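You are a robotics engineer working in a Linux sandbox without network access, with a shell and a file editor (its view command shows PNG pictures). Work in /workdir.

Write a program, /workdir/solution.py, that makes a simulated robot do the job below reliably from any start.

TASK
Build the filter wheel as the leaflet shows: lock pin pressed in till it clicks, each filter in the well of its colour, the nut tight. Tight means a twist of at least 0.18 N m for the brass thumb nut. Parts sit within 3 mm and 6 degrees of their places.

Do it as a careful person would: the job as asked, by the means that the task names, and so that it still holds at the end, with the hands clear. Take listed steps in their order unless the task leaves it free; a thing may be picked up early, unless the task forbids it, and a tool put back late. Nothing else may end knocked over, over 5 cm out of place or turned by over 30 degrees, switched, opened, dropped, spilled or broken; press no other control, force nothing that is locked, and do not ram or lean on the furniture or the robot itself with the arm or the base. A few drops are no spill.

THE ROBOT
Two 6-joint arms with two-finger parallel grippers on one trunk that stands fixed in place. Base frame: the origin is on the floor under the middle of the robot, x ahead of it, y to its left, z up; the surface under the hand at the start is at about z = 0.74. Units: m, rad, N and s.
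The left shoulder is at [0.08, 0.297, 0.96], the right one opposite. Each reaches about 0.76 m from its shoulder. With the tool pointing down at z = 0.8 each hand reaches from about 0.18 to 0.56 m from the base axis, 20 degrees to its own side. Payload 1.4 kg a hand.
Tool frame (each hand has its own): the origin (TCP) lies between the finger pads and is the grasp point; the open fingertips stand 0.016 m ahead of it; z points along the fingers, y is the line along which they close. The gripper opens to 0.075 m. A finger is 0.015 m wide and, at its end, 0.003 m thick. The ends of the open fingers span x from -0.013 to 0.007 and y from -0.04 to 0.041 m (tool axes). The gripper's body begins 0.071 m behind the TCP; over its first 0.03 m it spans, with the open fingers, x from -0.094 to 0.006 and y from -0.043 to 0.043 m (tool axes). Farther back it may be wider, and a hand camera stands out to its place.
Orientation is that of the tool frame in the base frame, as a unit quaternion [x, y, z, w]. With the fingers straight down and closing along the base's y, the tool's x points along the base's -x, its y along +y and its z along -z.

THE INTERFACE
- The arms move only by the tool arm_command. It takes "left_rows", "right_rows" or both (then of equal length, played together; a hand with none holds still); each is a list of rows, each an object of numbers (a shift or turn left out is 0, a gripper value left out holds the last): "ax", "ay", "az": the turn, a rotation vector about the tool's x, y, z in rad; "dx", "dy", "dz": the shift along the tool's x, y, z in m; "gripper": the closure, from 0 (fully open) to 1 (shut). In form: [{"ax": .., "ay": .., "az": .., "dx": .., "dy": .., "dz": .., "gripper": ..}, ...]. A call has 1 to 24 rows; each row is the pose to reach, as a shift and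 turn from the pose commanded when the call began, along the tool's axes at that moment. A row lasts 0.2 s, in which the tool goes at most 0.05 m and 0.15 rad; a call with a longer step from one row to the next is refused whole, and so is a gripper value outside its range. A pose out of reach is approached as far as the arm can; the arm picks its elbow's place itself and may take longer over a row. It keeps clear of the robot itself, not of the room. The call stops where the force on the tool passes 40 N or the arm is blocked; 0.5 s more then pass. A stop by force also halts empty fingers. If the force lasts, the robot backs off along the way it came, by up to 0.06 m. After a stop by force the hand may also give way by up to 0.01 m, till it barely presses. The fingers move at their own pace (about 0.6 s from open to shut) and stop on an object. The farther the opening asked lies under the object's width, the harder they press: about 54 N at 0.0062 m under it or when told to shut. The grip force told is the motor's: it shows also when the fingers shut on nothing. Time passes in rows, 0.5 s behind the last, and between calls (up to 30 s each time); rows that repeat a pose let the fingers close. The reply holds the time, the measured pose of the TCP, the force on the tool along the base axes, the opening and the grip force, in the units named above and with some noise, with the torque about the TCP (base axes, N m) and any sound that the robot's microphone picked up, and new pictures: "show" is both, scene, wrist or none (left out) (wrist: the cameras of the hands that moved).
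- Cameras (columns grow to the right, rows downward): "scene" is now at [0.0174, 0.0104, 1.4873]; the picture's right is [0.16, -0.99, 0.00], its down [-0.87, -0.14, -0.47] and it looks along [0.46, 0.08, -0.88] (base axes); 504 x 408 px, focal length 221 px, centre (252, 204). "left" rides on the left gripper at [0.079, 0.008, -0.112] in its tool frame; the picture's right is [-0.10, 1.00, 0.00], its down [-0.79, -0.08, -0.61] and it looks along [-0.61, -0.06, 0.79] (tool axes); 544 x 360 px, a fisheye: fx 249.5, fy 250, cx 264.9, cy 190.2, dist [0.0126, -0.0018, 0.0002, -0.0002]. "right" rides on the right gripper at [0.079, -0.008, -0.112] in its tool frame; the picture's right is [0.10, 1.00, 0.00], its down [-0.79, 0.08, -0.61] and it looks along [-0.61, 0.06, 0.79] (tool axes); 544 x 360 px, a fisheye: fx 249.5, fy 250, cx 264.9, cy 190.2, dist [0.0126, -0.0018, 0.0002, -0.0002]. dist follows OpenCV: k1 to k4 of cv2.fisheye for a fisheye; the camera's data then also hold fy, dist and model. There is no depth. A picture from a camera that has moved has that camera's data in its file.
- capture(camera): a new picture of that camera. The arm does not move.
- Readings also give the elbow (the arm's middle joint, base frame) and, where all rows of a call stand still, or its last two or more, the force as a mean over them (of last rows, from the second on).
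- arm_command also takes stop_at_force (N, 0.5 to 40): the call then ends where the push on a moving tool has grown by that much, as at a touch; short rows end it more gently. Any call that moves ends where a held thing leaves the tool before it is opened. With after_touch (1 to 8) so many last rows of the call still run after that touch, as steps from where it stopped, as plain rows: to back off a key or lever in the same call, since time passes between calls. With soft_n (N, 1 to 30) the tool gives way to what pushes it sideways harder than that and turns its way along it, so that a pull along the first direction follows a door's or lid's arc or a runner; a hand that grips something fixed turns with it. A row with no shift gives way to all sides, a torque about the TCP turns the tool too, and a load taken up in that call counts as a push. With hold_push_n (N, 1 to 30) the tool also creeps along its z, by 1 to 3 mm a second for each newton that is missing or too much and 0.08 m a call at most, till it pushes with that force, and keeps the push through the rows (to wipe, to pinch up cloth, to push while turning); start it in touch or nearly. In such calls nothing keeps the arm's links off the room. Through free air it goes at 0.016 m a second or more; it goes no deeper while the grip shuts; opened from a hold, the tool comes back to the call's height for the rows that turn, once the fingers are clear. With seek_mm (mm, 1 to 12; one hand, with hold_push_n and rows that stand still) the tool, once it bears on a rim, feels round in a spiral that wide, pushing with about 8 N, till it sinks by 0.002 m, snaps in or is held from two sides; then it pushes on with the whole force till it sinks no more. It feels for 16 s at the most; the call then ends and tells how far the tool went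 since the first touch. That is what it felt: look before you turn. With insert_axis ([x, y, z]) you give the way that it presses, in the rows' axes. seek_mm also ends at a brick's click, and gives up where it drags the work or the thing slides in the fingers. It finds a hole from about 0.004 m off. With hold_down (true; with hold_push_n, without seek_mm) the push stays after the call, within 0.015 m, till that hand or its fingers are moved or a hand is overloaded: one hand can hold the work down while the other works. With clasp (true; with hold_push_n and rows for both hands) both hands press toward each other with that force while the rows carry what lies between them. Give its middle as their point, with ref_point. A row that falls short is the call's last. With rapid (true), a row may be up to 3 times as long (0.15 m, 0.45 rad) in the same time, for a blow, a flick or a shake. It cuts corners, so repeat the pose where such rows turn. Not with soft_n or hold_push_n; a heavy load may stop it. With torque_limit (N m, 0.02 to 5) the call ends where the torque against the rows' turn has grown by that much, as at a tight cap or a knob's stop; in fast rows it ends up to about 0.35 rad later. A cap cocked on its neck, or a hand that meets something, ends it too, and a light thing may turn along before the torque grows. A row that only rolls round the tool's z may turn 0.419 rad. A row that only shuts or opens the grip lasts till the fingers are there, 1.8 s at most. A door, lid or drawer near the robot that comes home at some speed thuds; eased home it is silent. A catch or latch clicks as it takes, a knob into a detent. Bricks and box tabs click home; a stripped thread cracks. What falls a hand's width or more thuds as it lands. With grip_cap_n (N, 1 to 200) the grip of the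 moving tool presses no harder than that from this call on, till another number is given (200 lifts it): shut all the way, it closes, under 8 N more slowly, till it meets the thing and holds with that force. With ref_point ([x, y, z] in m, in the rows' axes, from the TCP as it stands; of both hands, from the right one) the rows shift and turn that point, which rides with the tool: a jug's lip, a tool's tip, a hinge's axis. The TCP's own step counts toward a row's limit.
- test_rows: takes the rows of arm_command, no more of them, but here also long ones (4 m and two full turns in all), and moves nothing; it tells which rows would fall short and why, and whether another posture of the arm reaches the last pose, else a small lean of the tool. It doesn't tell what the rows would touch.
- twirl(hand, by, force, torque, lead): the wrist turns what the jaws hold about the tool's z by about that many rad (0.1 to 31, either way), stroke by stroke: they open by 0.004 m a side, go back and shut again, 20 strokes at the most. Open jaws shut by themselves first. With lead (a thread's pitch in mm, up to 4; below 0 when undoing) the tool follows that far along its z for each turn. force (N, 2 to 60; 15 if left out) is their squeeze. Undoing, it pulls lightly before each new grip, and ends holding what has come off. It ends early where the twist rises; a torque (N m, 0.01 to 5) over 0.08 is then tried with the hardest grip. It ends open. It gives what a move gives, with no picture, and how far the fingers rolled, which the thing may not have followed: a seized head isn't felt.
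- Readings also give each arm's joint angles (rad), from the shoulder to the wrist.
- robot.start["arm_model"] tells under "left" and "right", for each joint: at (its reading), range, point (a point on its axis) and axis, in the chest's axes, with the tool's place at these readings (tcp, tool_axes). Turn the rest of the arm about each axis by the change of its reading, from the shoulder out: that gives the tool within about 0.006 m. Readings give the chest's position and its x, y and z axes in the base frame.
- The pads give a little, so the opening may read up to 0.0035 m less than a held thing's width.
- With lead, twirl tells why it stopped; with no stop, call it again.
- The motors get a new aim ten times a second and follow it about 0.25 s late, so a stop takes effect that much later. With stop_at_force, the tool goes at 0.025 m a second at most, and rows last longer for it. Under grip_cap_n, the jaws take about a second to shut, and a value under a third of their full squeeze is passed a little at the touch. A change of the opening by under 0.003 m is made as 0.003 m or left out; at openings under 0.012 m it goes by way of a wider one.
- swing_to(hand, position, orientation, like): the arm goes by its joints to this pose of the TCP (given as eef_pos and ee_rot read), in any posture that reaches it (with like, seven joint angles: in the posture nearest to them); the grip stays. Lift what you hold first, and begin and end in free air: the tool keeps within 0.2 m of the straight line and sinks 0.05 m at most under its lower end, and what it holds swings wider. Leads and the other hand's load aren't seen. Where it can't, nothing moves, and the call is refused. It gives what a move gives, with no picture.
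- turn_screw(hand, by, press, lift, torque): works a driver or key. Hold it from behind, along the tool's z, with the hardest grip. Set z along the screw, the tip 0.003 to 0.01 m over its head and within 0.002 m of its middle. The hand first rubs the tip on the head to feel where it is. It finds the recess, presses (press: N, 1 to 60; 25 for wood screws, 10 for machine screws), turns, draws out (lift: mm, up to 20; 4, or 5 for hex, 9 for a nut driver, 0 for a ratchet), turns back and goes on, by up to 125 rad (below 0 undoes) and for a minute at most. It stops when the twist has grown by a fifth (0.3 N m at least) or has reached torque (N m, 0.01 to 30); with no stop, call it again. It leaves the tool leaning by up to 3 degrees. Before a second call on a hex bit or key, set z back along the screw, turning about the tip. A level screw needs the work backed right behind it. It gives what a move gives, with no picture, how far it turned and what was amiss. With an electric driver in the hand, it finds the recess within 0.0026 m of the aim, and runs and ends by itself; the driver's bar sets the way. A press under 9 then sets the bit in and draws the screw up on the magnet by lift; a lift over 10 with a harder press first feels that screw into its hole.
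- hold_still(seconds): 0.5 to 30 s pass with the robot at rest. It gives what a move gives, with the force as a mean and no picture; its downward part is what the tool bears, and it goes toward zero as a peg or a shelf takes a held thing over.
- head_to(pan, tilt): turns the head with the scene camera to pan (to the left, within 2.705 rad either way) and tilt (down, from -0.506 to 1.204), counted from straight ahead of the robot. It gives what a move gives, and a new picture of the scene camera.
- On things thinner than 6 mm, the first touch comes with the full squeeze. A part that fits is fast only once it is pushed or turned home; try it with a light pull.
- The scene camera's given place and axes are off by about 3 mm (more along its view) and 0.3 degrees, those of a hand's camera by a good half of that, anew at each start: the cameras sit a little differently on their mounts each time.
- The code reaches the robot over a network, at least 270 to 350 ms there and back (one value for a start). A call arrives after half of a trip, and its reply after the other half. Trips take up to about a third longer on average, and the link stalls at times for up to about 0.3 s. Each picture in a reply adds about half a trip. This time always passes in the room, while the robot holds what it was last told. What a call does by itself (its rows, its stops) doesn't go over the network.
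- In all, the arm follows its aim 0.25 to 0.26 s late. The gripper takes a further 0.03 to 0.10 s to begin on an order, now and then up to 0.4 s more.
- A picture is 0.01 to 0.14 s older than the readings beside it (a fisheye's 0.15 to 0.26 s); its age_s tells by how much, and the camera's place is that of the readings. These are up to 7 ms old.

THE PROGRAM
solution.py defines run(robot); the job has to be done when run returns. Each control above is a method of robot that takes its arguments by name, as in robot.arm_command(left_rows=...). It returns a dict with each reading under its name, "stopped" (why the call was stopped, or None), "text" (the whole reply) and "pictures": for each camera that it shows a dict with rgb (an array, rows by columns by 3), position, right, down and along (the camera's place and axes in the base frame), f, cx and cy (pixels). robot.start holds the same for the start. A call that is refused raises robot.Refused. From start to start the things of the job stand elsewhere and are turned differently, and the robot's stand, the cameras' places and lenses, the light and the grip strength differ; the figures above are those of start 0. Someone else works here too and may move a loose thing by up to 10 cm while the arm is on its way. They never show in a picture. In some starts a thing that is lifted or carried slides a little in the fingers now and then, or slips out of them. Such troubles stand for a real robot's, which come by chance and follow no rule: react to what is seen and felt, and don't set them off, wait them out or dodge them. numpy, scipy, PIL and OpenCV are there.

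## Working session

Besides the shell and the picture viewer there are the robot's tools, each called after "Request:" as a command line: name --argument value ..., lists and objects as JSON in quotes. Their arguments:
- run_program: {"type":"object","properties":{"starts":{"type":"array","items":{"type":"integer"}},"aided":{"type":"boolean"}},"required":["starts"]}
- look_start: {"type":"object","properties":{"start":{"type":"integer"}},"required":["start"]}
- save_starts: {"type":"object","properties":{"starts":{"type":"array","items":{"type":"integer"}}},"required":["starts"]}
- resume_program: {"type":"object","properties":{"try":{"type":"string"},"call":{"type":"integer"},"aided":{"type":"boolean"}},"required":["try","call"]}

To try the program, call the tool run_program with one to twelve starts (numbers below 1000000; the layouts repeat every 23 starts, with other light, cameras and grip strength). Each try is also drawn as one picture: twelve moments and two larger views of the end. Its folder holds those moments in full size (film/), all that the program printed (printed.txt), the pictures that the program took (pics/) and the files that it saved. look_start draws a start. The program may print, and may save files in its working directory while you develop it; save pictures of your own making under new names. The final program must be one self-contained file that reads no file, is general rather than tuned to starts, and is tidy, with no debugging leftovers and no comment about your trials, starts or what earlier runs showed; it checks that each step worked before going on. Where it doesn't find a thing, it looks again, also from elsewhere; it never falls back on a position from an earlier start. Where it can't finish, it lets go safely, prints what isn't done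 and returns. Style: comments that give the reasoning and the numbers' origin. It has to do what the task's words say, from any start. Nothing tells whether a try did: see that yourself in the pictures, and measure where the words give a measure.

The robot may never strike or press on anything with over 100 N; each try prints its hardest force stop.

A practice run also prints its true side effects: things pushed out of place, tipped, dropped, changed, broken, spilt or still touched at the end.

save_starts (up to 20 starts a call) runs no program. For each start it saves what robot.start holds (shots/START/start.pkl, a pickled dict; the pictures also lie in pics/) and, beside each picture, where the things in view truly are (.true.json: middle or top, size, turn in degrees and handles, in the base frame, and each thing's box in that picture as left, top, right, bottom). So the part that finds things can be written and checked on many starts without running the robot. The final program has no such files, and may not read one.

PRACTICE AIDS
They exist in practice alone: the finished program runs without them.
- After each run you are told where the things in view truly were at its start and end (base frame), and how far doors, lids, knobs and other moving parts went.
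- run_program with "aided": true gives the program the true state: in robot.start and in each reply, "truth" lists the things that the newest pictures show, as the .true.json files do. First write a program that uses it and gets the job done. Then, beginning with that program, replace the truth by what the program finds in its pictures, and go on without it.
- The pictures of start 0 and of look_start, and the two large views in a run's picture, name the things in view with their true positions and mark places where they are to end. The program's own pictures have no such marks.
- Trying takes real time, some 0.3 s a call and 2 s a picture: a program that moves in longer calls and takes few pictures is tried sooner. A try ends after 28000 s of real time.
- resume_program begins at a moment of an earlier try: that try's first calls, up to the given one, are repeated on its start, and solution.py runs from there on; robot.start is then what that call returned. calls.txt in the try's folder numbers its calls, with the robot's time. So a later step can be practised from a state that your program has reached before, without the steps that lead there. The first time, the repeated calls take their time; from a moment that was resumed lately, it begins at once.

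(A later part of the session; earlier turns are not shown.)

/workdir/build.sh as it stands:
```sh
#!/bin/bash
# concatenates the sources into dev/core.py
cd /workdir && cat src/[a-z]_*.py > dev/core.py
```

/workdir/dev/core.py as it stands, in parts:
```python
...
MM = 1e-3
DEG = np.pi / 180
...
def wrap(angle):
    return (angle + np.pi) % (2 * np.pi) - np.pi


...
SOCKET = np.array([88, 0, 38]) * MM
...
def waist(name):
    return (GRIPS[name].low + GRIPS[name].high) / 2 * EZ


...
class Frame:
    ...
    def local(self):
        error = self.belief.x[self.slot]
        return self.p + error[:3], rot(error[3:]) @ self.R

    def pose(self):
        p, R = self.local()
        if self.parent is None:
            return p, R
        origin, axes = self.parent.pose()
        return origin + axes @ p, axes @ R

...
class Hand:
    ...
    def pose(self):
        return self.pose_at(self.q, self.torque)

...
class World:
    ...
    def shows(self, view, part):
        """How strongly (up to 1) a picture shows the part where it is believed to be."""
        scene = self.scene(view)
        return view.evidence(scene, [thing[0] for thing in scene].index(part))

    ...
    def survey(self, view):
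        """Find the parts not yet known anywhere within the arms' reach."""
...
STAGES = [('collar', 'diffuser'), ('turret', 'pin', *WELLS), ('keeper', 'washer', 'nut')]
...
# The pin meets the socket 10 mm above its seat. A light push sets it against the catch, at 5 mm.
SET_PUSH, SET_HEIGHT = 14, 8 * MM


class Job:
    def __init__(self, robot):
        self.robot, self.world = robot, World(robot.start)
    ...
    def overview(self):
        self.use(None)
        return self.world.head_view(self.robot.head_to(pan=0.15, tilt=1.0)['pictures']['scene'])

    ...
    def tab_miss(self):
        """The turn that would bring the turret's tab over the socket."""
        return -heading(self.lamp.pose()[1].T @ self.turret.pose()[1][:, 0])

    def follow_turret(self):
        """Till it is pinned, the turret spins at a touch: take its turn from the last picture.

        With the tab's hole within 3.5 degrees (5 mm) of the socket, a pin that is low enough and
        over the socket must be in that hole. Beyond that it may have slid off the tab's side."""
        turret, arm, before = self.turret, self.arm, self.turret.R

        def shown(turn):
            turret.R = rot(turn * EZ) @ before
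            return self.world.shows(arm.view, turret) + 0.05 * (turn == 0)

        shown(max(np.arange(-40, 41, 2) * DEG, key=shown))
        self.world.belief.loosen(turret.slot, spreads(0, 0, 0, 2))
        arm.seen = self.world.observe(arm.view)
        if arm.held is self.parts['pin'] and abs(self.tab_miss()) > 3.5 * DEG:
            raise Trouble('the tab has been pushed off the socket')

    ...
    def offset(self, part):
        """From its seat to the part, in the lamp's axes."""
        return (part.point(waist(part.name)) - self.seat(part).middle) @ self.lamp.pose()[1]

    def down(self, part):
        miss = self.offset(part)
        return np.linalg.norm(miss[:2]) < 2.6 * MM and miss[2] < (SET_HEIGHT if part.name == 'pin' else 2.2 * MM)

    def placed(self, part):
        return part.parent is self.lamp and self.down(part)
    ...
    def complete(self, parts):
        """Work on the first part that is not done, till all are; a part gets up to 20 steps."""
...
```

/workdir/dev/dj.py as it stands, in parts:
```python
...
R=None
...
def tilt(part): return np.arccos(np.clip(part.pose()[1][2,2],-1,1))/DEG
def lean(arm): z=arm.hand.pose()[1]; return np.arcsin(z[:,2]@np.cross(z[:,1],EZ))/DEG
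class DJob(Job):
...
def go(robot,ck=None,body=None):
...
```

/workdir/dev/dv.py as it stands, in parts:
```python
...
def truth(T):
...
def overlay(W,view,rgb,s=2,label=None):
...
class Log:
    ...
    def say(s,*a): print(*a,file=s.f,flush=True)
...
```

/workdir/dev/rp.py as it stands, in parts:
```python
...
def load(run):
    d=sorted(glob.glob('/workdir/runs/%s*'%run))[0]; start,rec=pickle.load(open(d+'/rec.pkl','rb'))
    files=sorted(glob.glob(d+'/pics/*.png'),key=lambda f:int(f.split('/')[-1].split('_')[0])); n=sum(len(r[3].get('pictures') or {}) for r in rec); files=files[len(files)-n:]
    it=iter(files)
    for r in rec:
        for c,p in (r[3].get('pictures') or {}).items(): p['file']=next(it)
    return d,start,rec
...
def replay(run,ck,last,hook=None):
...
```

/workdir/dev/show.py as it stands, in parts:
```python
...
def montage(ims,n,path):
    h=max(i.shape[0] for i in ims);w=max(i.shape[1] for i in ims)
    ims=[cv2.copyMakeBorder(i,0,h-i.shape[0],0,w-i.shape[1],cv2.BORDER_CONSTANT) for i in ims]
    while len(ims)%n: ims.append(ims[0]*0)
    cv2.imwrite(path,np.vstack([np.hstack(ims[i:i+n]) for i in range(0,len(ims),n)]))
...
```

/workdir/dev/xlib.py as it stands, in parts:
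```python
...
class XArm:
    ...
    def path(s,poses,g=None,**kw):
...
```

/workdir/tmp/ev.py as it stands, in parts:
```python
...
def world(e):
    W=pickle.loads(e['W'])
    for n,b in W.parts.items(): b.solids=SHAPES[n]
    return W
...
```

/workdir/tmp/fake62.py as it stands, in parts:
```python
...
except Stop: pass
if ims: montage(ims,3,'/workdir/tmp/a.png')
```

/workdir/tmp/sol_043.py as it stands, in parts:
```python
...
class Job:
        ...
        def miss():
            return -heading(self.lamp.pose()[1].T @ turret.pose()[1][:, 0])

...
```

```bash
cd /workdir && python - <<'EOF'
import sys; sys.path.insert(0,'/workdir/tmp'); from ed import *
sub('f_job','''SET_PUSH, SET_HEIGHT = 14, 8 * MM
''','''SET_PUSH, SET_HEIGHT = 14, 8 * MM
# With the tab's hole within 5 mm of the socket, a pin that is low enough and over the socket must be
# in that hole. Beyond that it may have slid off the tab's side.
TAB_PLAY = 5 * MM / SOCKET[0]
''')
sub('f_job','''        """Till it is pinned, the turret spins at a touch: take its turn from the last picture.

        With the tab's hole within 3.5 degrees (5 mm) of the socket, a pin that is low enough and
        over the socket must be in that hole. Beyond that it may have slid off the tab's side."""
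''','''        """Till it is pinned, the turret spins at a touch: take its turn from the last picture."""
''')
sub('f_job',"abs(self.tab_miss()) > 3.5 * DEG:","abs(self.tab_miss()) > TAB_PLAY:")
sub('f_job','''        miss = self.offset(part)
        return np.linalg.norm(miss[:2]) < 2.6 * MM and miss[2] < (SET_HEIGHT if part.name == 'pin' else 2.2 * MM)
''','''        miss = self.offset(part)
        low = miss[2] < SET_HEIGHT and abs(self.tab_miss()) < TAB_PLAY if part.name == 'pin' else miss[2] < 2.2 * MM
        return low and np.linalg.norm(miss[:2]) < 2.6 * MM
''')
EOF
./build.sh
cat > dev/inj.py <<'EOF'
"""Dev: a biased aim for the pin, to see the recovery."""
import dj; from dj import *
BIAS={62:(0,4),39:(0,-5),16:(0,8),5:(4,3)}
class BJob(DJob):
    bias=np.zeros(3); left=0
    def hold(s):
        p,a=Job.hold(s)
        if s.arm.held.name=='pin' and s.left>0 and getattr(s,'inserting',False):
            p=p-(s.lamp.pose()[1]@s.bias)@s.arm.hand.pose()[1]
        return p,a
    def insert(s,part,yaw):
        s.inserting=True
        try: Job.insert(s,part,yaw)
        except Trouble:
            if part.name=='pin': s.left=0
            raise
        finally: s.inserting=False
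    def lower(s,*a,**k):
        DJob.lower(s,*a,**k)
        if getattr(s,'inserting',False) and s.arm.held.name=='pin': s.left-=1
    def follow_turret(s):
        a=s.tab_miss(); R=dj.R
        try: Job.follow_turret(s)
        finally: R.say('  follow #%d %.1f -> %.1f true %.1f shows %.2f lamp %.2f'%(R.n,-a/DEG,-s.tab_miss()/DEG,wrap((R.T['turret']['yaw']-R.T['lamp']['yaw'])*DEG)/DEG,s.world.shows(s.arm.view,s.turret),s.arm.seen.get('lamp',-1)))
def body(bias,count):
    def go_(job,R):
        job.__class__=BJob; job.bias=np.r_[bias,0]*MM; job.left=count
        if not hasattr(job,'turret'): job.turret=job.parts['turret']
        if not job.done:
            job.world.survey(job.overview()); job.complete([job.parts[n] for n in STAGES[0]])
        job.complete([job.parts[n] for n in ('turret','pin')])
    return go_
EOF
cat > solution.py <<'EOF'
import sys; sys.path.insert(0,'/workdir/dev')
from inj import *
def run(robot): go(robot,body=body((0,4),3))
EOF
```

```text
(no output)
```

Request:
run_program --starts '[62,50]' --aided true

```text
start 62: the program ran to its end; ended at 397 s after 115 calls; force stops 0; side effects: none; picture: runs/045_start62/film.png
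truly, at the start (base frame, m): filter viewer lamp middle [0.476, 0.111, 0.792], turned -93.0 degrees; opal diffuser middle [0.419, 0.295, 0.746], turned 36.0 degrees; brass collar middle [0.482, 0.498, 0.747], turned -3.0 degrees; filter turret middle [0.566, 0.359, 0.757], turned 9.0 degrees; red filter cell middle [0.534, -0.203, 0.748], turned -149.0 degrees; orange filter cell middle [0.636, 0.166, 0.748], turned 155.0 degrees; yellow filter cell middle [0.641, -0.267, 0.748], turned 6.0 degrees; green filter cell middle [0.395, -0.394, 0.748], turned -116.0 degrees; blue filter cell middle [0.48, -0.045, 0.748], turned 169.0 degrees; purple filter cell middle [0.456, -0.257, 0.748], turned -53.0 degrees; keeper ring middle [0.427, -0.141, 0.747], turned 127.0 degrees; thick washer middle [0.612, -0.044, 0.745], turned -17.0 degrees; brass thumb nut middle [0.4, -0.264, 0.747], turned -88.0 degrees; lock pin middle [0.45, 0.552, 0.747], turned 111.0 degrees; pin holder middle [0.425, 0.425, 0.75], turned -90.0 degrees
truly, at the end (base frame, m): filter viewer lamp middle [0.477, 0.111, 0.792], turned -93.0 degrees; filter turret middle [0.476, 0.103, 0.809], turned -93.0 degrees; red filter cell middle [0.534, -0.203, 0.748], turned -149.0 degrees; orange filter cell middle [0.636, 0.166, 0.748], turned 155.0 degrees; yellow filter cell middle [0.641, -0.267, 0.748], turned 6.0 degrees; green filter cell middle [0.395, -0.394, 0.748], turned -116.0 degrees; blue filter cell middle [0.48, -0.045, 0.748], turned 169.0 degrees; purple filter cell middle [0.456, -0.257, 0.748], turned -53.0 degrees; keeper ring middle [0.427, -0.141, 0.747], turned 127.0 degrees; thick washer middle [0.612, -0.044, 0.745], turned -17.0 degrees; brass thumb nut middle [0.4, -0.264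, 0.747], turned -88.0 degrees; lock pin middle [0.472, 0.025, 0.798], turned 151.0 degrees; pin holder middle [0.425, 0.425, 0.75], turned -90.0 degrees; leaflet middle [0.8, 0.181, 0.873], turned -96.0 degrees
ok 4

start 50: the program ran to its end; ended at 513 s after 143 calls; force stops 0; side effects: none; picture: runs/045_start50/film.png
truly, at the start (base frame, m): filter viewer lamp middle [0.532, 0.04, 0.792], turned -91.0 degrees; opal diffuser middle [0.377, 0.229, 0.746], turned -50.0 degrees; brass collar middle [0.358, 0.317, 0.747], turned -96.0 degrees; filter turret middle [0.563, 0.279, 0.757], turned 19.0 degrees; red filter cell middle [0.506, -0.192, 0.748], turned 148.0 degrees; orange filter cell middle [0.476, -0.13, 0.748], turned -72.0 degrees; yellow filter cell middle [0.659, -0.214, 0.748], turned -167.0 degrees; green filter cell middle [0.582, -0.399, 0.748], turned 143.0 degrees; blue filter cell middle [0.394, 0.048, 0.748], turned 108.0 degrees; purple filter cell middle [0.603, -0.098, 0.748], turned 89.0 degrees; keeper ring middle [0.382, -0.146, 0.747], turned 127.0 degrees; thick washer middle [0.697, -0.315, 0.745], turned 81.0 degrees; brass thumb nut middle [0.579, -0.254, 0.747], turned -66.0 degrees; lock pin middle [0.403, 0.447, 0.747], turned 4.0 degrees; pin holder middle [0.425, 0.375, 0.75], turned -90.0 degrees
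truly, at the end (base frame, m): filter viewer lamp middle [0.532, 0.04, 0.792], turned -91.0 degrees; filter turret middle [0.532, 0.031, 0.809], turned -91.0 degrees; red filter cell middle [0.506, -0.192, 0.748], turned 148.0 degrees; orange filter cell middle [0.476, -0.13, 0.748], turned -72.0 degrees; yellow filter cell middle [0.659, -0.214, 0.748], turned -167.0 degrees; green filter cell middle [0.582, -0.399, 0.748], turned 143.0 degrees; blue filter cell middle [0.394, 0.048, 0.748], turned 108.0 degrees; purple filter cell middle [0.603, -0.098, 0.748], turned 89.0 degrees; keeper ring middle [0.382, -0.146, 0.747], turned 127.0 degrees; thick washer middle [0.697, -0.315, 0.745], turned 81.0 degrees; brass thumb nut middle [0.579, -0.254, 0.747], turned -66.0 degrees; lock pin middle [0.53, -0.046, 0.798], turned 130.0 degrees; pin holder middle [0.425, 0.375, 0.75], turned -90.0 degrees; leaflet middle [0.845, -0.033, 0.873], turned -83.0 degrees
ok 4
```

```bash
cd /workdir; for s in 62 50; do echo == $s; ./L 045_start$s | awk '/STEP pin/{f=1} f' ; done
```

```text
== 62
STEP pin #59 err [ 1.  2. -0.]
  follow #62 72.3 -> 72.3 true 72.0 shows 0.60 lamp 0.78
 aligned #59-71 true 0.0
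 grip left merit 1.4 tilt -90>0 to [0.47 0.03 0.81]
  held #81 lean -30 open 12.6 agr 0.68 err [2.4 2.  0.2] tilt 89 true 90
  follow #86 -0.1 -> -0.2 true 0.0 shows 0.61 lamp 0.80
  follow #87 -0.2 -> -0.3 true 0.0 shows 0.64 lamp 0.81
  follow #88 -0.2 -> -0.2 true 0.0 shows 0.65 lamp 0.80
  follow #89 -0.2 -> -0.2 true 0.0 shows 0.63 lamp 0.79
  above #89 bel [ 0.4  2.9 24.1] t1 true [-0.   2.5 23.5] t6 agr 0.83 lamp 0.79
  lower #90 bel [ 0.9  2.  10.9] t0 true [ 1.   1.6 10.5] t5 agr 0.81 lamp 0.75
  above #90 bel [ 0.9  2.  10.9] t0 true [ 1.   1.6 10.5] t5 agr 0.81 lamp 0.75
  lower #91 bel [ 0.9  2.1 10. ] t0 true [1.  2.6 9.5] t5 agr 0.80 lamp 0.73
  follow #91 -0.1 -> 0.1 true 0.0 shows 0.62 lamp 0.74
  push 14 False #92 bel [0.9 2.2 6.2] t1 true [1.  1.6 5.5] t5 agr 0.77 lamp 0.74
  seated pin True 0.88 #95 bel [-0.1  0.2  6.6] t0 true [1.1 0.6 5.5] t4 agr 0.88 lamp 0.76
STEP pin #95 err [1. 2. 1.]
 grip left merit 2.4 tilt 0>0 to [0.47 0.03 0.81]
  held #104 lean -0 open 12.4 agr 0.66 err [3.  1.7 0.4] tilt 1 true 1
  push 19 False #105 bel [-0.5  0.6  4.2] t2 true [ 0.1 -0.5  3.5] t1 agr 0.69 lamp 0.70
  push 24 True #106 bel [-0.5  0.4 -0.2] t3 true [ 0.1 -0.5 -0.5] t1 agr 0.68 lamp 0.71
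  push 14 True #107 bel [-0.5  0.4 -0.1] t3 true [ 0.1 -0.5 -0.5] t1 agr 0.64 lamp 0.71
>> The pin has clicked, under a push of 24 N.
  seated pin True 0.65 #110 bel [-0.2 -0.  -0. ] t0 true [ 0.1 -0.5 -0.5] t1 agr 0.83 lamp 0.69
  seated turret True 0.57 #113 bel [-0.5 -0.3 -0.3] t0 true [ 0.  -0.6  0. ] t0 agr 0.77 lamp 0.85
  seated pin False 0.00 #113 bel [ 0.  0. -0.] t0 true [ 0.1 -0.5 -0.5] t1 agr -1.00 lamp 0.85
  seated pin True 0.81 #114 bel [-0.2 -0.1 -0.2] t0 true [ 0.1 -0.5 -0.5] t1 agr 0.90 lamp 0.82
END ok done 4 calls 115 real 416 | col [ 1.  -0.1  0. ] t0 dif [ 0.7 -0.1  0. ] t0 tur [ 0.  -0.6  0. ] t0 pin [ 0.1 -0.5 -0.5] t1 pur [415.6  24.3 -56.2] t0 blu [202.7 -14.8 -56.2] t0 gre [ 510.6 -10
  #106  left=23 t 368.4 F [1.1, -1.2, 0.1] open 0.0124 60.1  heard: snap
== 50
STEP pin #57 err [ 7.  3. -1.]
  follow #60 79.6 -> 79.6 true 80.0 shows 0.69 lamp 0.80
 aligned #57-70 true 0.0
 grip left merit 1.6 tilt 90>90 to [0.38 0.32 0.75]
  held #80 lean -0 open 12.9 agr 0.66 err [ 6.9  2.8 -1.2] tilt 91 true 90
  above #85 bel [-365.  -159.4  -31.7] t90 true [-369.2 -162.   -23.5] t89 agr 0.69 lamp -1.00
  lower #86 bel [-362.3 -163.1  -59.7] t90 true [-366.1 -165.9  -51.5] t89 agr 0.62 lamp -1.00
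STEP pin #90 err [ 6.  2. -1.]
 aligned #90-90 true 0.0
 grip left merit 1.4 tilt -90>0 to [ 0.54 -0.05  0.8 ]
  held #101 lean -34 open 12.9 agr 0.69 err [ 6.5  1.2 -1.1] tilt 90 true 90
  confirm #105 lamp 0.66 shows 1.00 [ 6.4  0.4 -1.2]
  follow #105 -0.2 -> -0.2 true 0.0 shows 0.54 lamp 0.70
  follow #106 -0.4 -> -0.5 true 0.0 shows 0.54 lamp 0.74
  follow #107 -0.5 -> -0.5 true 0.0 shows 0.55 lamp 0.76
  follow #108 -0.5 -> -0.4 true 0.0 shows 0.54 lamp 0.73
  above #108 bel [-0.4  3.  23.8] t0 true [-0.   2.5 23.5] t2 agr 0.83 lamp 0.73
  lower #109 bel [ 1.1  4.1 14.8] t1 true [ 1.9  4.5 14.5] t1 agr 0.80 lamp 0.75
  follow #110 -0.5 -> -0.6 true 0.0 shows 0.55 lamp 0.74
  above #110 bel [-1.2  2.4 21.2] t1 true [-1.   2.5 20.5] t2 agr 0.83 lamp 0.74
  lower #111 bel [ 1.3  3.9 14.8] t1 true [ 1.9  4.5 14.5] t1 agr 0.79 lamp 0.76
  follow #112 -0.6 -> -0.5 true 0.0 shows 0.55 lamp 0.73
  above #112 bel [ 0.8  4.3 23.2] t1 true [ 0.9  4.5 22.5] t2 agr 0.83 lamp 0.73
  lower #113 bel [ 2.   5.6 14.8] t1 true [ 2.9  5.6 14.5] t1 agr 0.81 lamp 0.74
  follow #114 -0.6 -> -0.5 true 0.0 shows 0.56 lamp 0.74
  above #114 bel [-1.6 -2.5 24.3] t1 true [-0.9 -2.5 23.5] t2 agr 0.83 lamp 0.74
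  lower #115 bel [-0.6 -3.2 10.8] t1 true [ 0.1 -3.5 10.5] t2 agr 0.79 lamp 0.75
  above #115 bel [-0.6 -3.2 10.8] t1 true [ 0.1 -3.5 10.5] t2 agr 0.79 lamp 0.75
  lower #116 bel [-0.1  0.3 11.1] t1 true [ 1.   0.5 10.5] t2 agr 0.80 lamp 0.77
  follow #116 -0.5 -> 0.2 true 0.0 shows 0.67 lamp 0.77
  push 14 False #117 bel [-0.3  0.2  5.9] t1 true [1.  0.5 5.5] t2 agr 0.79 lamp 0.77
  seated pin True 0.84 #120 bel [-0.3  0.2  5.8] t0 true [1.  0.5 5.5] t2 agr 0.84 lamp 0.72
STEP pin #120 err [ 6.  1. -1.]
 grip right merit 0.9 tilt 0>0 to [ 0.54 -0.05  0.81]
  held #129 lean -12 open 12.5 agr 0.58 err [ 7.   1.6 -1.3] tilt 0 true 1
  push 19 False #130 bel [-0.7  0.1  5. ] t1 true [ 1.  -0.5  4.5] t1 agr 0.61 lamp 0.74
  push 24 False #131 bel [-0.7  0.1  4.5] t2 true [ 1.  -0.5  4.5] t1 agr 0.62 lamp 0.74
  push 29 True #132 bel [-0.8  0.  -0. ] t2 true [ 0.  -0.5 -0.5] t0 agr 0.56 lamp 0.73
  push 14 True #133 bel [-0.7 -0.  -0.1] t2 true [ 0.  -0.5 -0.5] t0 agr 0.59 lamp 0.74
>> The pin has clicked, under a push of 29 N.
  seated pin True 0.62 #136 bel [-0.3 -0.4 -0.1] t0 true [ 0.  -0.5 -0.5] t0 agr 0.81 lamp 0.71
  seated turret True 0.59 #141 bel [-0.2 -0.5 -0.3] t0 true [1.  0.2 0. ] t0 agr 0.76 lamp 0.85
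  seated pin False 0.00 #141 bel [-0. -0. -0.] t0 true [ 0.  -0.5 -0.5] t0 agr -1.00 lamp 0.85
  seated pin True 0.71 #142 bel [-0.2 -0.3 -0.4] t0 true [ 0.  -0.5 -0.5] t0 agr 0.77 lamp 0.82
END ok done 4 calls 143 real 590 | tur [1.  0.2 0. ] t0 pin [ 0.  -0.5 -0.5] t0 pur [183.8  99.4 -56.2] t0 blu [  41.4 -164.1  -56.2] t0 gre [440.1   5.7 -56.2] t0 yel [208.7 105.4 -56.2] t0 ora [127.
  #132  right=23 t 477.5 F [1.5, 1.0, 0.2] open 0.0125 58.0  heard: snap
```

```bash
cd /workdir && ./L 045_start62 -a | awk '/STEP pin #59/{f=1} f' | sed -n 14,50p; ls runs/045_start62/pics | sed -n 75,130p | tr '\n' ' '; cat dev/rp.py | head -60
```

```text
  #71  left=8 t 238.0 F [-1.1, 0.3, -1.3] open 0.0405 0.0  
 aligned #59-71 true 0.0
  #72  left=6 t 240.7 F [-6.2, 3.3, -1.1] open 0.0405 0.1  
  #73  left=24 t 246.3 F [2.5, 1.3, 0.0] open 0.075 0.1  
  #74  left=1 t 247.4 F [1.1, -0.1, 0.1] open 0.075 0.1  
 grip left merit 1.4 tilt -90>0 to [0.47 0.03 0.81]
  #75  left=23 t 253.4 F [1.5, 0.5, -0.7] open 0.0238 0.0  
  #76  left=6 t 255.4 F [1.0, 0.9, 1.0] open 0.0238 0.0  
  #77  left=8 t 258.0 F [-0.7, 0.7, 0.3] open 0.0238 0.1  
  #78  left=16 t 262.3 F [-1.4, 0.4, 1.7] open 0.0238 0.0  
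  #79  left=13 t 265.9 F [1.8, -1.5, 0.9] open 0.0238 0.8  
  #80  left=4 t 267.8 F [-0.1, 0.1, -0.6] open 0.0126 60.0  
  #81  left=3 t 269.1 F [1.4, -0.6, 0.7] open 0.0126 59.5  
  held #81 lean -30 open 12.6 agr 0.68 err [2.4 2.  0.2] tilt 89 true 90
  #82  left=8 t 271.8 F [0.5, 0.0, -0.3] open 0.0126 60.2  
  #83  left=4 t 274.0 F [-0.4, -0.3, -0.2] open 0.0126 60.1  
  #84  left=24 t 279.6 F [-0.3, 0.5, -0.7] open 0.0126 59.5  
  #85  left=2 t 280.8 F [-0.8, 0.0, 0.5] open 0.0126 59.7  
  #86  left=6 t 282.8 F [-0.2, 0.5, 0.4] open 0.0126 60.2  
  follow #86 -0.1 -> -0.2 true 0.0 shows 0.61 lamp 0.80
  #87  left=15 t 288.7 F [0.2, 0.5, -0.2] open 0.0126 60.5  
  follow #87 -0.2 -> -0.3 true 0.0 shows 0.64 lamp 0.81
  #88  left=15 t 294.7 F [0.5, -0.4, 0.2] open 0.0126 60.2  
  follow #88 -0.2 -> -0.2 true 0.0 shows 0.65 lamp 0.80
  #89  left=15 t 300.8 F [0.5, -0.7, -0.7] open 0.0126 60.3  
  follow #89 -0.2 -> -0.2 true 0.0 shows 0.63 lamp 0.79
  above #89 bel [ 0.4  2.9 24.1] t1 true [-0.   2.5 23.5] t6 agr 0.83 lamp 0.79
  #90  left=23 t 308.5 F [-1.8, 0.0, 2.9] open 0.0126 59.5  
  lower #90 bel [ 0.9  2.  10.9] t0 true [ 1.   1.6 10.5] t5 agr 0.81 lamp 0.75
  above #90 bel [ 0.9  2.  10.9] t0 true [ 1.   1.6 10.5] t5 agr 0.81 lamp 0.75
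  #91  left=24 t 314.6 F [-3.6, 1.7, 6.8] open 0.0126 60.5  
  lower #91 bel [ 0.9  2.1 10. ] t0 true [1.  2.6 9.5] t5 agr 0.80 lamp 0.73
  follow #91 -0.1 -> 0.1 true 0.0 shows 0.62 lamp 0.74
  #92  left=23 t 322.4 F [-1.0, 0.5, 4.1] open 0.0126 60.3  
  push 14 False #92 bel [0.9 2.2 6.2] t1 true [1.  1.6 5.5] t5 agr 0.77 lamp 0.74
  #93  left=4 t 324.5 F [-1.1, 0.8, 0.8] open 0.0126 59.5  
  #94  left=4 t 326.3 F [0.4, 1.1, -0.4] open 0.0236 0.1  
075_left.json 075_left.png 076_left.json 076_left.png 078_left.json 078_left.png 081_left.json 081_left.png 085_left.json 085_left.png 086_left.json 086_left.png 091_left.json 091_left.png 093_left.json 093_left.png 096_left.json 096_left.png 100_left.json 100_left.png 102_left.json 102_left.png 103_left.json 103_left.png 104_left.json 104_left.png 108_left.json 108_left.png 109_left.json 109_left.png 114_left.json 114_left.png 115_left.json 115_left.png 116_left.json 116_left.png 118_left.json 118_left.png 119_left.json 119_left.png 120_left.json 120_left.png 122_left.json 122_left.png 125_left.json 125_left.png 130_left.json 130_left.png 131_left.json 131_left.png 132_left.json 132_left.png 136_left.json 136_left.png 137_left.json 137_left.png """Offline replay: python dev/rp.py RUN CK first last [-o calls...]; overlays go to tmp/a.png"""
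import sys,glob,os; sys.path.insert(0,'/workdir/dev')
import dj
from dj import *
class Stop(BaseException): pass
def load(run):
    d=sorted(glob.glob('/workdir/runs/%s*'%run))[0]; start,rec=pickle.load(open(d+'/rec.pkl','rb'))
    files=sorted(glob.glob(d+'/pics/*.png'),key=lambda f:int(f.split('/')[-1].split('_')[0])); n=sum(len(r[3].get('pictures') or {}) for r in rec); files=files[len(files)-n:]
    it=iter(files)
    for r in rec:
        for c,p in (r[3].get('pictures') or {}).items(): p['file']=next(it)
    return d,start,rec
def rgb(p): return cv2.imread(p['file'])[...,::-1].copy()
class Fake:
    Refused=Exception
    def __init__(s,start,rec,n,last): s.start=start; s.rec={r[0]:r for r in rec}; s.n=n; s.last=last
    def __getattr__(s,name):
        def call(**kw):
            s.n+=1
            if s.n>s.last or s.n not in s.rec: raise Stop
            n,nm,k,r=s.rec[s.n]
            if nm!=name or {a:len(b) for a,b in k.items() if a.endswith('rows')}.keys()!={a:0 for a in kw if a.endswith('rows')}.keys() or k.get('show')!=kw.get('show'): print('diverged at',n); raise Stop
            r=dict(r)
            if r.get('pictures'): r['pictures']={c:{**p,'rgb':rgb(p)} for c,p in r['pictures'].items()}
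            return r
        return call
def replay(run,ck,last,hook=None):
    d,start,rec=load(run); os.makedirs('/workdir/tmp/rp',exist_ok=True); os.chdir('/workdir/tmp/rp'); open('log.txt','w')
    R=dj.R=Rec(Fake(start,rec,ck,last)); R.now={}; core.print=lambda *a: R.say('>>',*a)
    if ck:
        job,T=pickle.load(open(d+'/ck%d.pkl'%ck,'rb')); R.T=T; R.n=ck; job.hook(R)
        for n,b in job.parts.items(): b.solids=SHAPES[n]
    else: job=DJob(R)
    take=Arm.take
    def t(a,reply):
        take(a,reply)
        if hook and reply.get('pictures'): hook(job,a,R,reply['pictures'][a.side])
    Arm.take=t
    try: job.resume() if ck else job.build()
    except Stop: pass
    finally: Arm.take=take
    return job,R
if __name__=='__main__':
    a=sys.argv[1:]; o={'-c':'0,0,544,360','-s':'1','-n':'3'}
    for k in list(o):
        if k in a: i=a.index(k); o[k]=a[i+1]; del a[i:i+2]
    run,ck,*want=a; want=list(map(int,want)); ims=[]; s=int(o['-s']); x0,y0,x1,y1=[s*int(v) for v in o['-c'].split(',')]
    def hook(job,arm,R,p):
        if R.n in want:
            im=overlay(job.world,arm.view,p['rgb'],s)[y0:y1,x0:x1].copy(); cv2.putText(im,str(R.n),(4,20),0,.6,(0,0,255),2); ims.append(im)
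            print(R.n,{k[:3]:'%.2f %s'%(v,dj.err(job.parts[k])) for k,v in arm.seen.items() if np.linalg.norm(job.parts[k].pose()[0]-arm.hand.pose()[0])<.15})
    replay(run,int(ck),max(want),hook); montage(ims,int(o['-n']),'/workdir/tmp/a.png')
```

```bash
cd /workdir && cat > tmp/pin62.py <<'EOF'
import sys; sys.path.insert(0,'/workdir/dev')
from rp import *
d,start,rec=load('045_start62'); ims=[]
for r in rec:
    if r[0] in (81,82,86,89,90,91):
        p=r[3]['pictures']['left']; T=truth(r[3]['truth']); print(r[0],T.get('pin'))
        im=cv2.imread(p['file']); im=cv2.resize(im[60:200,205:345],None,fx=4,fy=4,interpolation=cv2.INTER_CUBIC); cv2.putText(im,str(r[0]),(4,20),0,.6,(0,0,255),2); ims.append(im)
montage(ims,3,'/workdir/tmp/a.png')
EOF
python tmp/pin62.py
```

```text
81 {'c': array([0.45, 0.55, 0.75]), 'yaw': -104.0, 'tilt': 90, 'z': [0.74, 0.754]}
82 {'c': array([0.45, 0.55, 0.77]), 'yaw': -35.0, 'tilt': 90, 'z': [0.765, 0.779]}
86 {'c': array([0.47, 0.03, 0.84]), 'yaw': 151.0, 'tilt': 2, 'z': [0.821, 0.856]}
89 {'c': array([0.47, 0.03, 0.82]), 'yaw': 150.0, 'tilt': 6, 'z': [0.804, 0.84]}
90 {'c': array([0.47, 0.02, 0.81]), 'yaw': 150.0, 'tilt': 5, 'z': [0.791, 0.827]}
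91 {'c': array([0.47, 0.02, 0.81]), 'yaw': 150.0, 'tilt': 5, 'z': [0.79, 0.826]}
```

View /workdir/tmp/a.png

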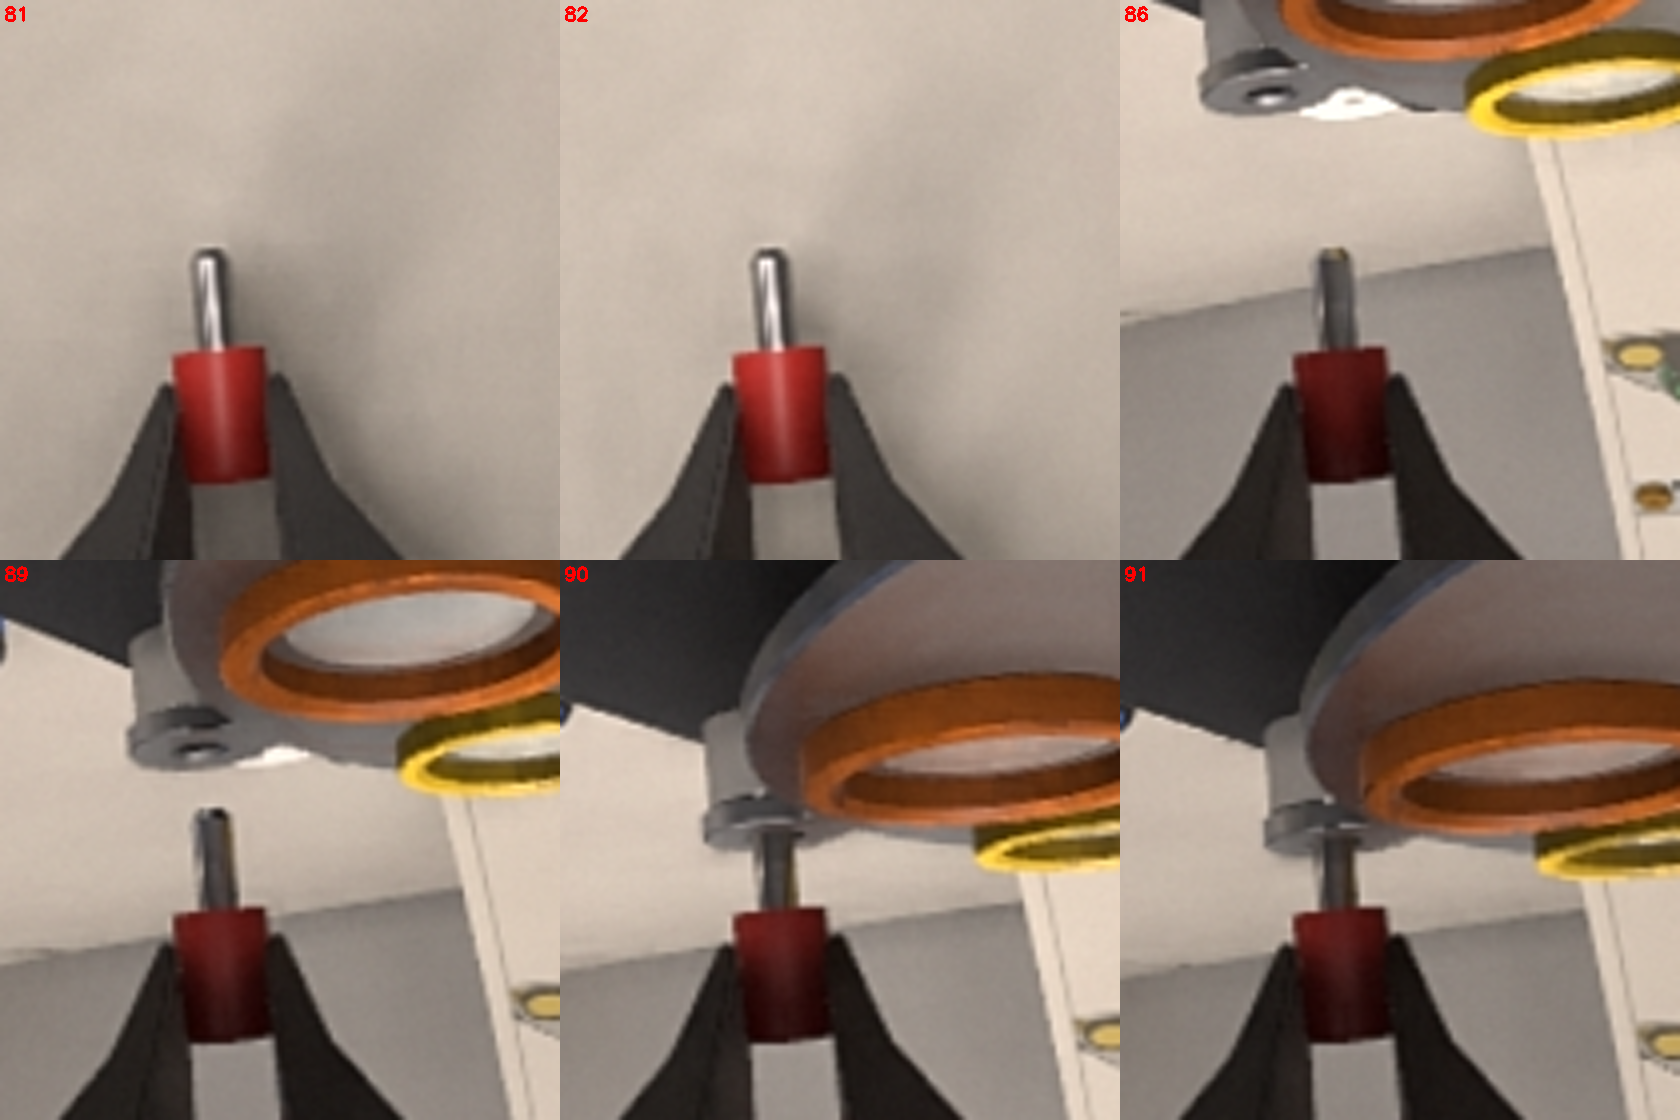

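```bash
cd /workdir && sed -n 314,432p src/c_vision.py; ls runs/045_start62/*.pkl
```

```text
        lines = outlines(looks)
        agreement = likeness(outlines(patch), lines * np.linalg.norm(lines, axis=2, keepdims=True))
        if shaded:
            level = sum(mean(plane) ** 2 for plane in cv2.split(patch))
            agreement = (2 * agreement + likeness(patch, looks - np.tensordot(weight, looks, 2), level)) / 3
        shifts = step * np.arange(-count, count + 1)
        return agreement, np.stack(np.meshgrid(shifts, shifts), -1)

    def edges(self, scene, k):
        """Points on the visible edges of the scene's k-th body, in its own axes, with their
        tangents and the step in colour to be expected across them."""
        body, p, R = scene[k]
        eye = self.camera.pose()[0]
        origin = (eye - p) @ R
        pixel = max(np.linalg.norm(body.middle - origin), 0.12) / self.lens.f[0]
        found = []
        for solid in body.solids:
            for points, tangents, outward, rounding in solid.curves(4 * pixel):
                sight = unit(points - origin)
                side = unit(np.cross(sight, tangents))
                if outward is None:     # a wall's outline: where the line of sight grazes it
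                    back = rounding / np.linalg.norm(np.cross(points - origin, tangents), axis=1)[:, None]
                    side = side * np.sqrt(np.maximum(1 - back ** 2, 0)) - back * np.cross(tangents, side)
                else:                   # a rounded edge: its outline if it has one, else its middle
                    facing = np.sum(side * outward, axis=1, keepdims=True)
                    side = np.where(np.abs(facing) > 0.7, side * np.sign(facing), outward)
                slack = np.full((len(points), 1), 0 if outward is None else rounding)
                found.append(np.hstack([points + rounding * side, tangents, slack]))
        points, tangents, slack = np.split(np.vstack(found), [3, 6], axis=1)
        world = p + points @ R.T
        pixels, normals, _ = self.across(world, tangents @ R.T)
        aside = normals * (1.2 + 0.5 * slack / pixel)
        depth, colour, _ = cast(scene, eye, self.rays(np.vstack([pixels, pixels - aside, pixels + aside])))
        _, before, after = np.split(colour, 3)
        contrast = np.linalg.norm(np.sqrt(after) - np.sqrt(before), axis=1)
        keep = depth[:len(points)] > np.linalg.norm(world - eye, axis=1) - 1.5 * MM - 1.5 * slack[:, 0]
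        keep &= self.inside(pixels) & (contrast > 0.2)
        return points[keep], tangents[keep], unit(after - before)[keep]

    def across(self, points, tangents):
        """Pixels of edge points, the edge's normals there, and pixels per metre along those."""
        slopes = self.slopes(points)
        normals = unit(np.einsum('nij,nj->ni', slopes, tangents))[:, ::-1] * [-1, 1]
        return self.project(points), normals, np.einsum('ni,nij->nj', normals, slopes)

    def measure(self, body, points, tangents, steps, reach):
        """Find the edges within reach px: sensitivities, misses in px, and trust (0 to 1)."""
        p, R = body.pose()
        world = p + points @ R.T
        pixels, normals, slopes = self.across(world, tangents @ R.T)
        offsets = np.arange(-reach - 1, reach + 1.01, 0.25)
        track = pixels[:, None] + offsets[:, None] * normals[:, None]
        along = (normals[:, ::-1] * [-1, 1])[:, None]
        profile = sum(sample(self.light, track + k * along, cv2.INTER_CUBIC) for k in (-1, 0, 1)) / 3
        rise = np.einsum('nsc,nc->ns', profile[:, 4:] - profile[:, :-4], steps)
        if body.name == 'washer':       # bright steel, or dull grey
            rise = np.abs(rise)
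        before, peak, after = rise[:, :-2], rise[:, 1:-1], rise[:, 2:]
        offsets = offsets[3:-3]
        score = np.where((peak >= before) & (peak > after), peak, 0) * np.exp(-(offsets / reach) ** 2)
        best = np.arange(len(points)), score.argmax(1)
        a, b, c = before[best], peak[best], after[best]
        miss = offsets[best[1]] + 0.125 * np.clip((a - c) / (a - 2 * b + c - 1e-9), -1, 1)
        if body.span < 0.06:    # blur would pass for a change of size, so its distance is left alone
            sight = unit(p + R @ body.middle - self.camera.pose()[0])
            slopes = slopes - np.outer(slopes @ sight, sight)
        # Grain grows about as the root of the brightness.
        strength = np.maximum(b, 0) * (score[best] > 0) / np.sqrt(np.abs(profile).mean((1, 2)) + 0.02)
        return self.sensitivity(body, world, slopes), miss, np.clip(strength / 0.25 - 0.2, 0, 1)


Find = namedtuple('Find', 'score place yaw tilt')


class World:
    """The parts, the hands and the cameras, as far as the pictures have shown them."""

    def __init__(self, start):
        self.belief = Belief()
        self.table = Frame(self.belief, None, TABLE * EZ, np.eye(3), spreads(0, 2, 0, 0))
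        self.head = Frame(self.belief, None, np.zeros(3), np.eye(3), np.zeros(6))
        self.hands = {side: Hand(self.belief, start, side) for side in ('left', 'right')}
        self.parts = {name: Body(self.belief, name) for name in SHAPES}

    def head_view(self, picture):
        self.head.put(None, picture['position'], camera_axes(picture), spreads(3, 4, 0.3, 0.3))
        return View(picture, self.head)

    def scene(self, view=None):
        things = [part for part in self.parts.values() if part.known]
        if view is not None and view.camera.parent is not None:
            things.append(view.camera.parent)
        return [(thing, *thing.pose()) for thing in things]

    @staticmethod
    def resting(name, place, yaw, tilt):
        """A part's pose over the table, when it rests on a level surface at this place."""
        R = rot(yaw * EZ) @ rot(-tilt * EY)
        return (place + underside(name, tilt) * EZ - R @ waist(name) if tilt else place), R

    def lay(self, part, place, yaw, tilt=0.0):
        """Take it that a part rests there. On top of other things it may well be askew."""
        part.loose = spreads(10, 0.1, 0.1, 10) if place[2] == 0 else spreads(6, 5, 12, 12)
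        part.put(self.table, *self.resting(part.name, place, yaw, tilt), part.loose)
        part.known = True

    def grasp(self, part, hand):
        """Shut jaws have centred the part and squared its axis; it may yet pivot or slide in them."""
        part.attach(hand, np.array([0.4 * MM, 2 * MM, 0.4 * MM, 2 * DEG, 1 * DEG, 2 * DEG]))
        part.loose = np.array([3 * MM, 0.3 * MM, 3 * MM, 1 * DEG, 8 * DEG, 1 * DEG])
        p, R = part.local()
        lever, H = R @ waist(part.name), np.zeros((2, len(self.belief.x)))
        H[:, part.slot] = np.r_[EY, np.cross(lever, EY)], np.r_[0 * EY, np.cross(R[:, 2], EY)]
        miss = -np.array([p[1] + lever[1], R[1, 2]])
        self.belief.P = self.belief.solve(self.belief.x.copy(), H, miss, np.array([0.2 * MM, 0.5 * DEG]) ** -2)

    def candidates(self, view, part, low, high, tilt=0.0, level=0.0):
        """Search a rectangle for a part resting at a level over the table: a list of Finds."""
runs/045_start62/ck22.pkl
runs/045_start62/ck3.pkl
runs/045_start62/ck41.pkl
runs/045_start62/ck59.pkl
runs/045_start62/ck95.pkl
runs/045_start62/rec.pkl
```

```bash
cd /workdir && cat > tmp/pin62b.py <<'EOF'
import sys; sys.path.insert(0,'/workdir/dev')
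import inj
from rp import *
run,ck,last=sys.argv[1],int(sys.argv[2]),int(sys.argv[3]); ims=[]
def hook(job,arm,R,p):
    b=job.parts['pin']
    if arm.held is b:
        q,A=b.local(); sd=np.sqrt(np.diag(job.world.belief.P)[b.slot])
        print(R.n,'tip',(q*1e3).round(1),'waist',((q+A@waist('pin'))*1e3).round(1),'pitch %.1f'%(np.arctan2(A[0,2],-A[2,2])/DEG),'sd',(sd[:3]*1e3).round(1),(sd[3:]/DEG).round(1),'bel tilt %.1f'%dj.tilt(b),'true',R.T['pin']['tilt'],'lean %.1f'%dj.lean(arm))
        im=overlay(job.world,arm.view,p['rgb'],6)[6*105:6*195,6*225:6*295].copy(); cv2.putText(im,str(R.n),(4,20),0,.6,(0,0,255),2); ims.append(im)
replay(run,ck,last,hook); montage(ims[:8],4,'/workdir/tmp/a.png')
EOF
OMP_NUM_THREADS=1 python tmp/pin62b.py 045_start62 59 92
```

```text
81 tip [21.5 -0.6 26.9] waist [ 1.  -0.3 14.6] pitch -59.1 sd [0.5 0.1 0.8] [1.7 1.2 1.1] bel tilt 89.4 true 90 lean -30.3
82 tip [21.6 -0.6 26.9] waist [ 1.1 -0.3 14.5] pitch -58.7 sd [0.5 0.1 0.8] [1.7 1.3 1.1] bel tilt 89.2 true 90 lean -30.5
86 tip [21.4 -0.5 27.2] waist [ 1.3 -0.2 14.2] pitch -57.2 sd [0.6 0.1 1. ] [1.7 1.8 1.1] bel tilt 1.8 true 2 lean 59.0
87 tip [21.  -0.3 27.4] waist [ 1.5 -0.1 13.6] pitch -54.6 sd [0.6 0.1 1. ] [1.6 1.5 1.1] bel tilt 0.9 true 5 lean 55.5
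88 tip [21.  -0.2 27.6] waist [ 1.3 -0.1 13.9] pitch -55.1 sd [0.6 0.1 1. ] [1.5 1.1 1.1] bel tilt 0.2 true 5 lean 55.1
89 tip [20.8 -0.2 27.7] waist [ 1.4 -0.  13.7] pitch -54.1 sd [0.6 0.1 1. ] [1.5 1.2 1.1] bel tilt 0.4 true 6 lean 54.5
90 tip [20.8 -0.1 27.9] waist [ 1.2 -0.  14. ] pitch -54.7 sd [0.7 0.1 1.1] [1.5 1.  1.1] bel tilt 0.1 true 5 lean 54.9
91 tip [20.7 -0.1 27.9] waist [ 1.3 -0.  13.9] pitch -54.1 sd [0.7 0.1 1.1] [1.5 1.2 1.1] bel tilt 0.4 true 5 lean 54.4
92 tip [20.8 -0.1 28. ] waist [ 1.2 -0.  14.1] pitch -54.7 sd [0.7 0.1 1.1] [1.5 1.  1.1] bel tilt 0.6 true 5 lean 54.2
```

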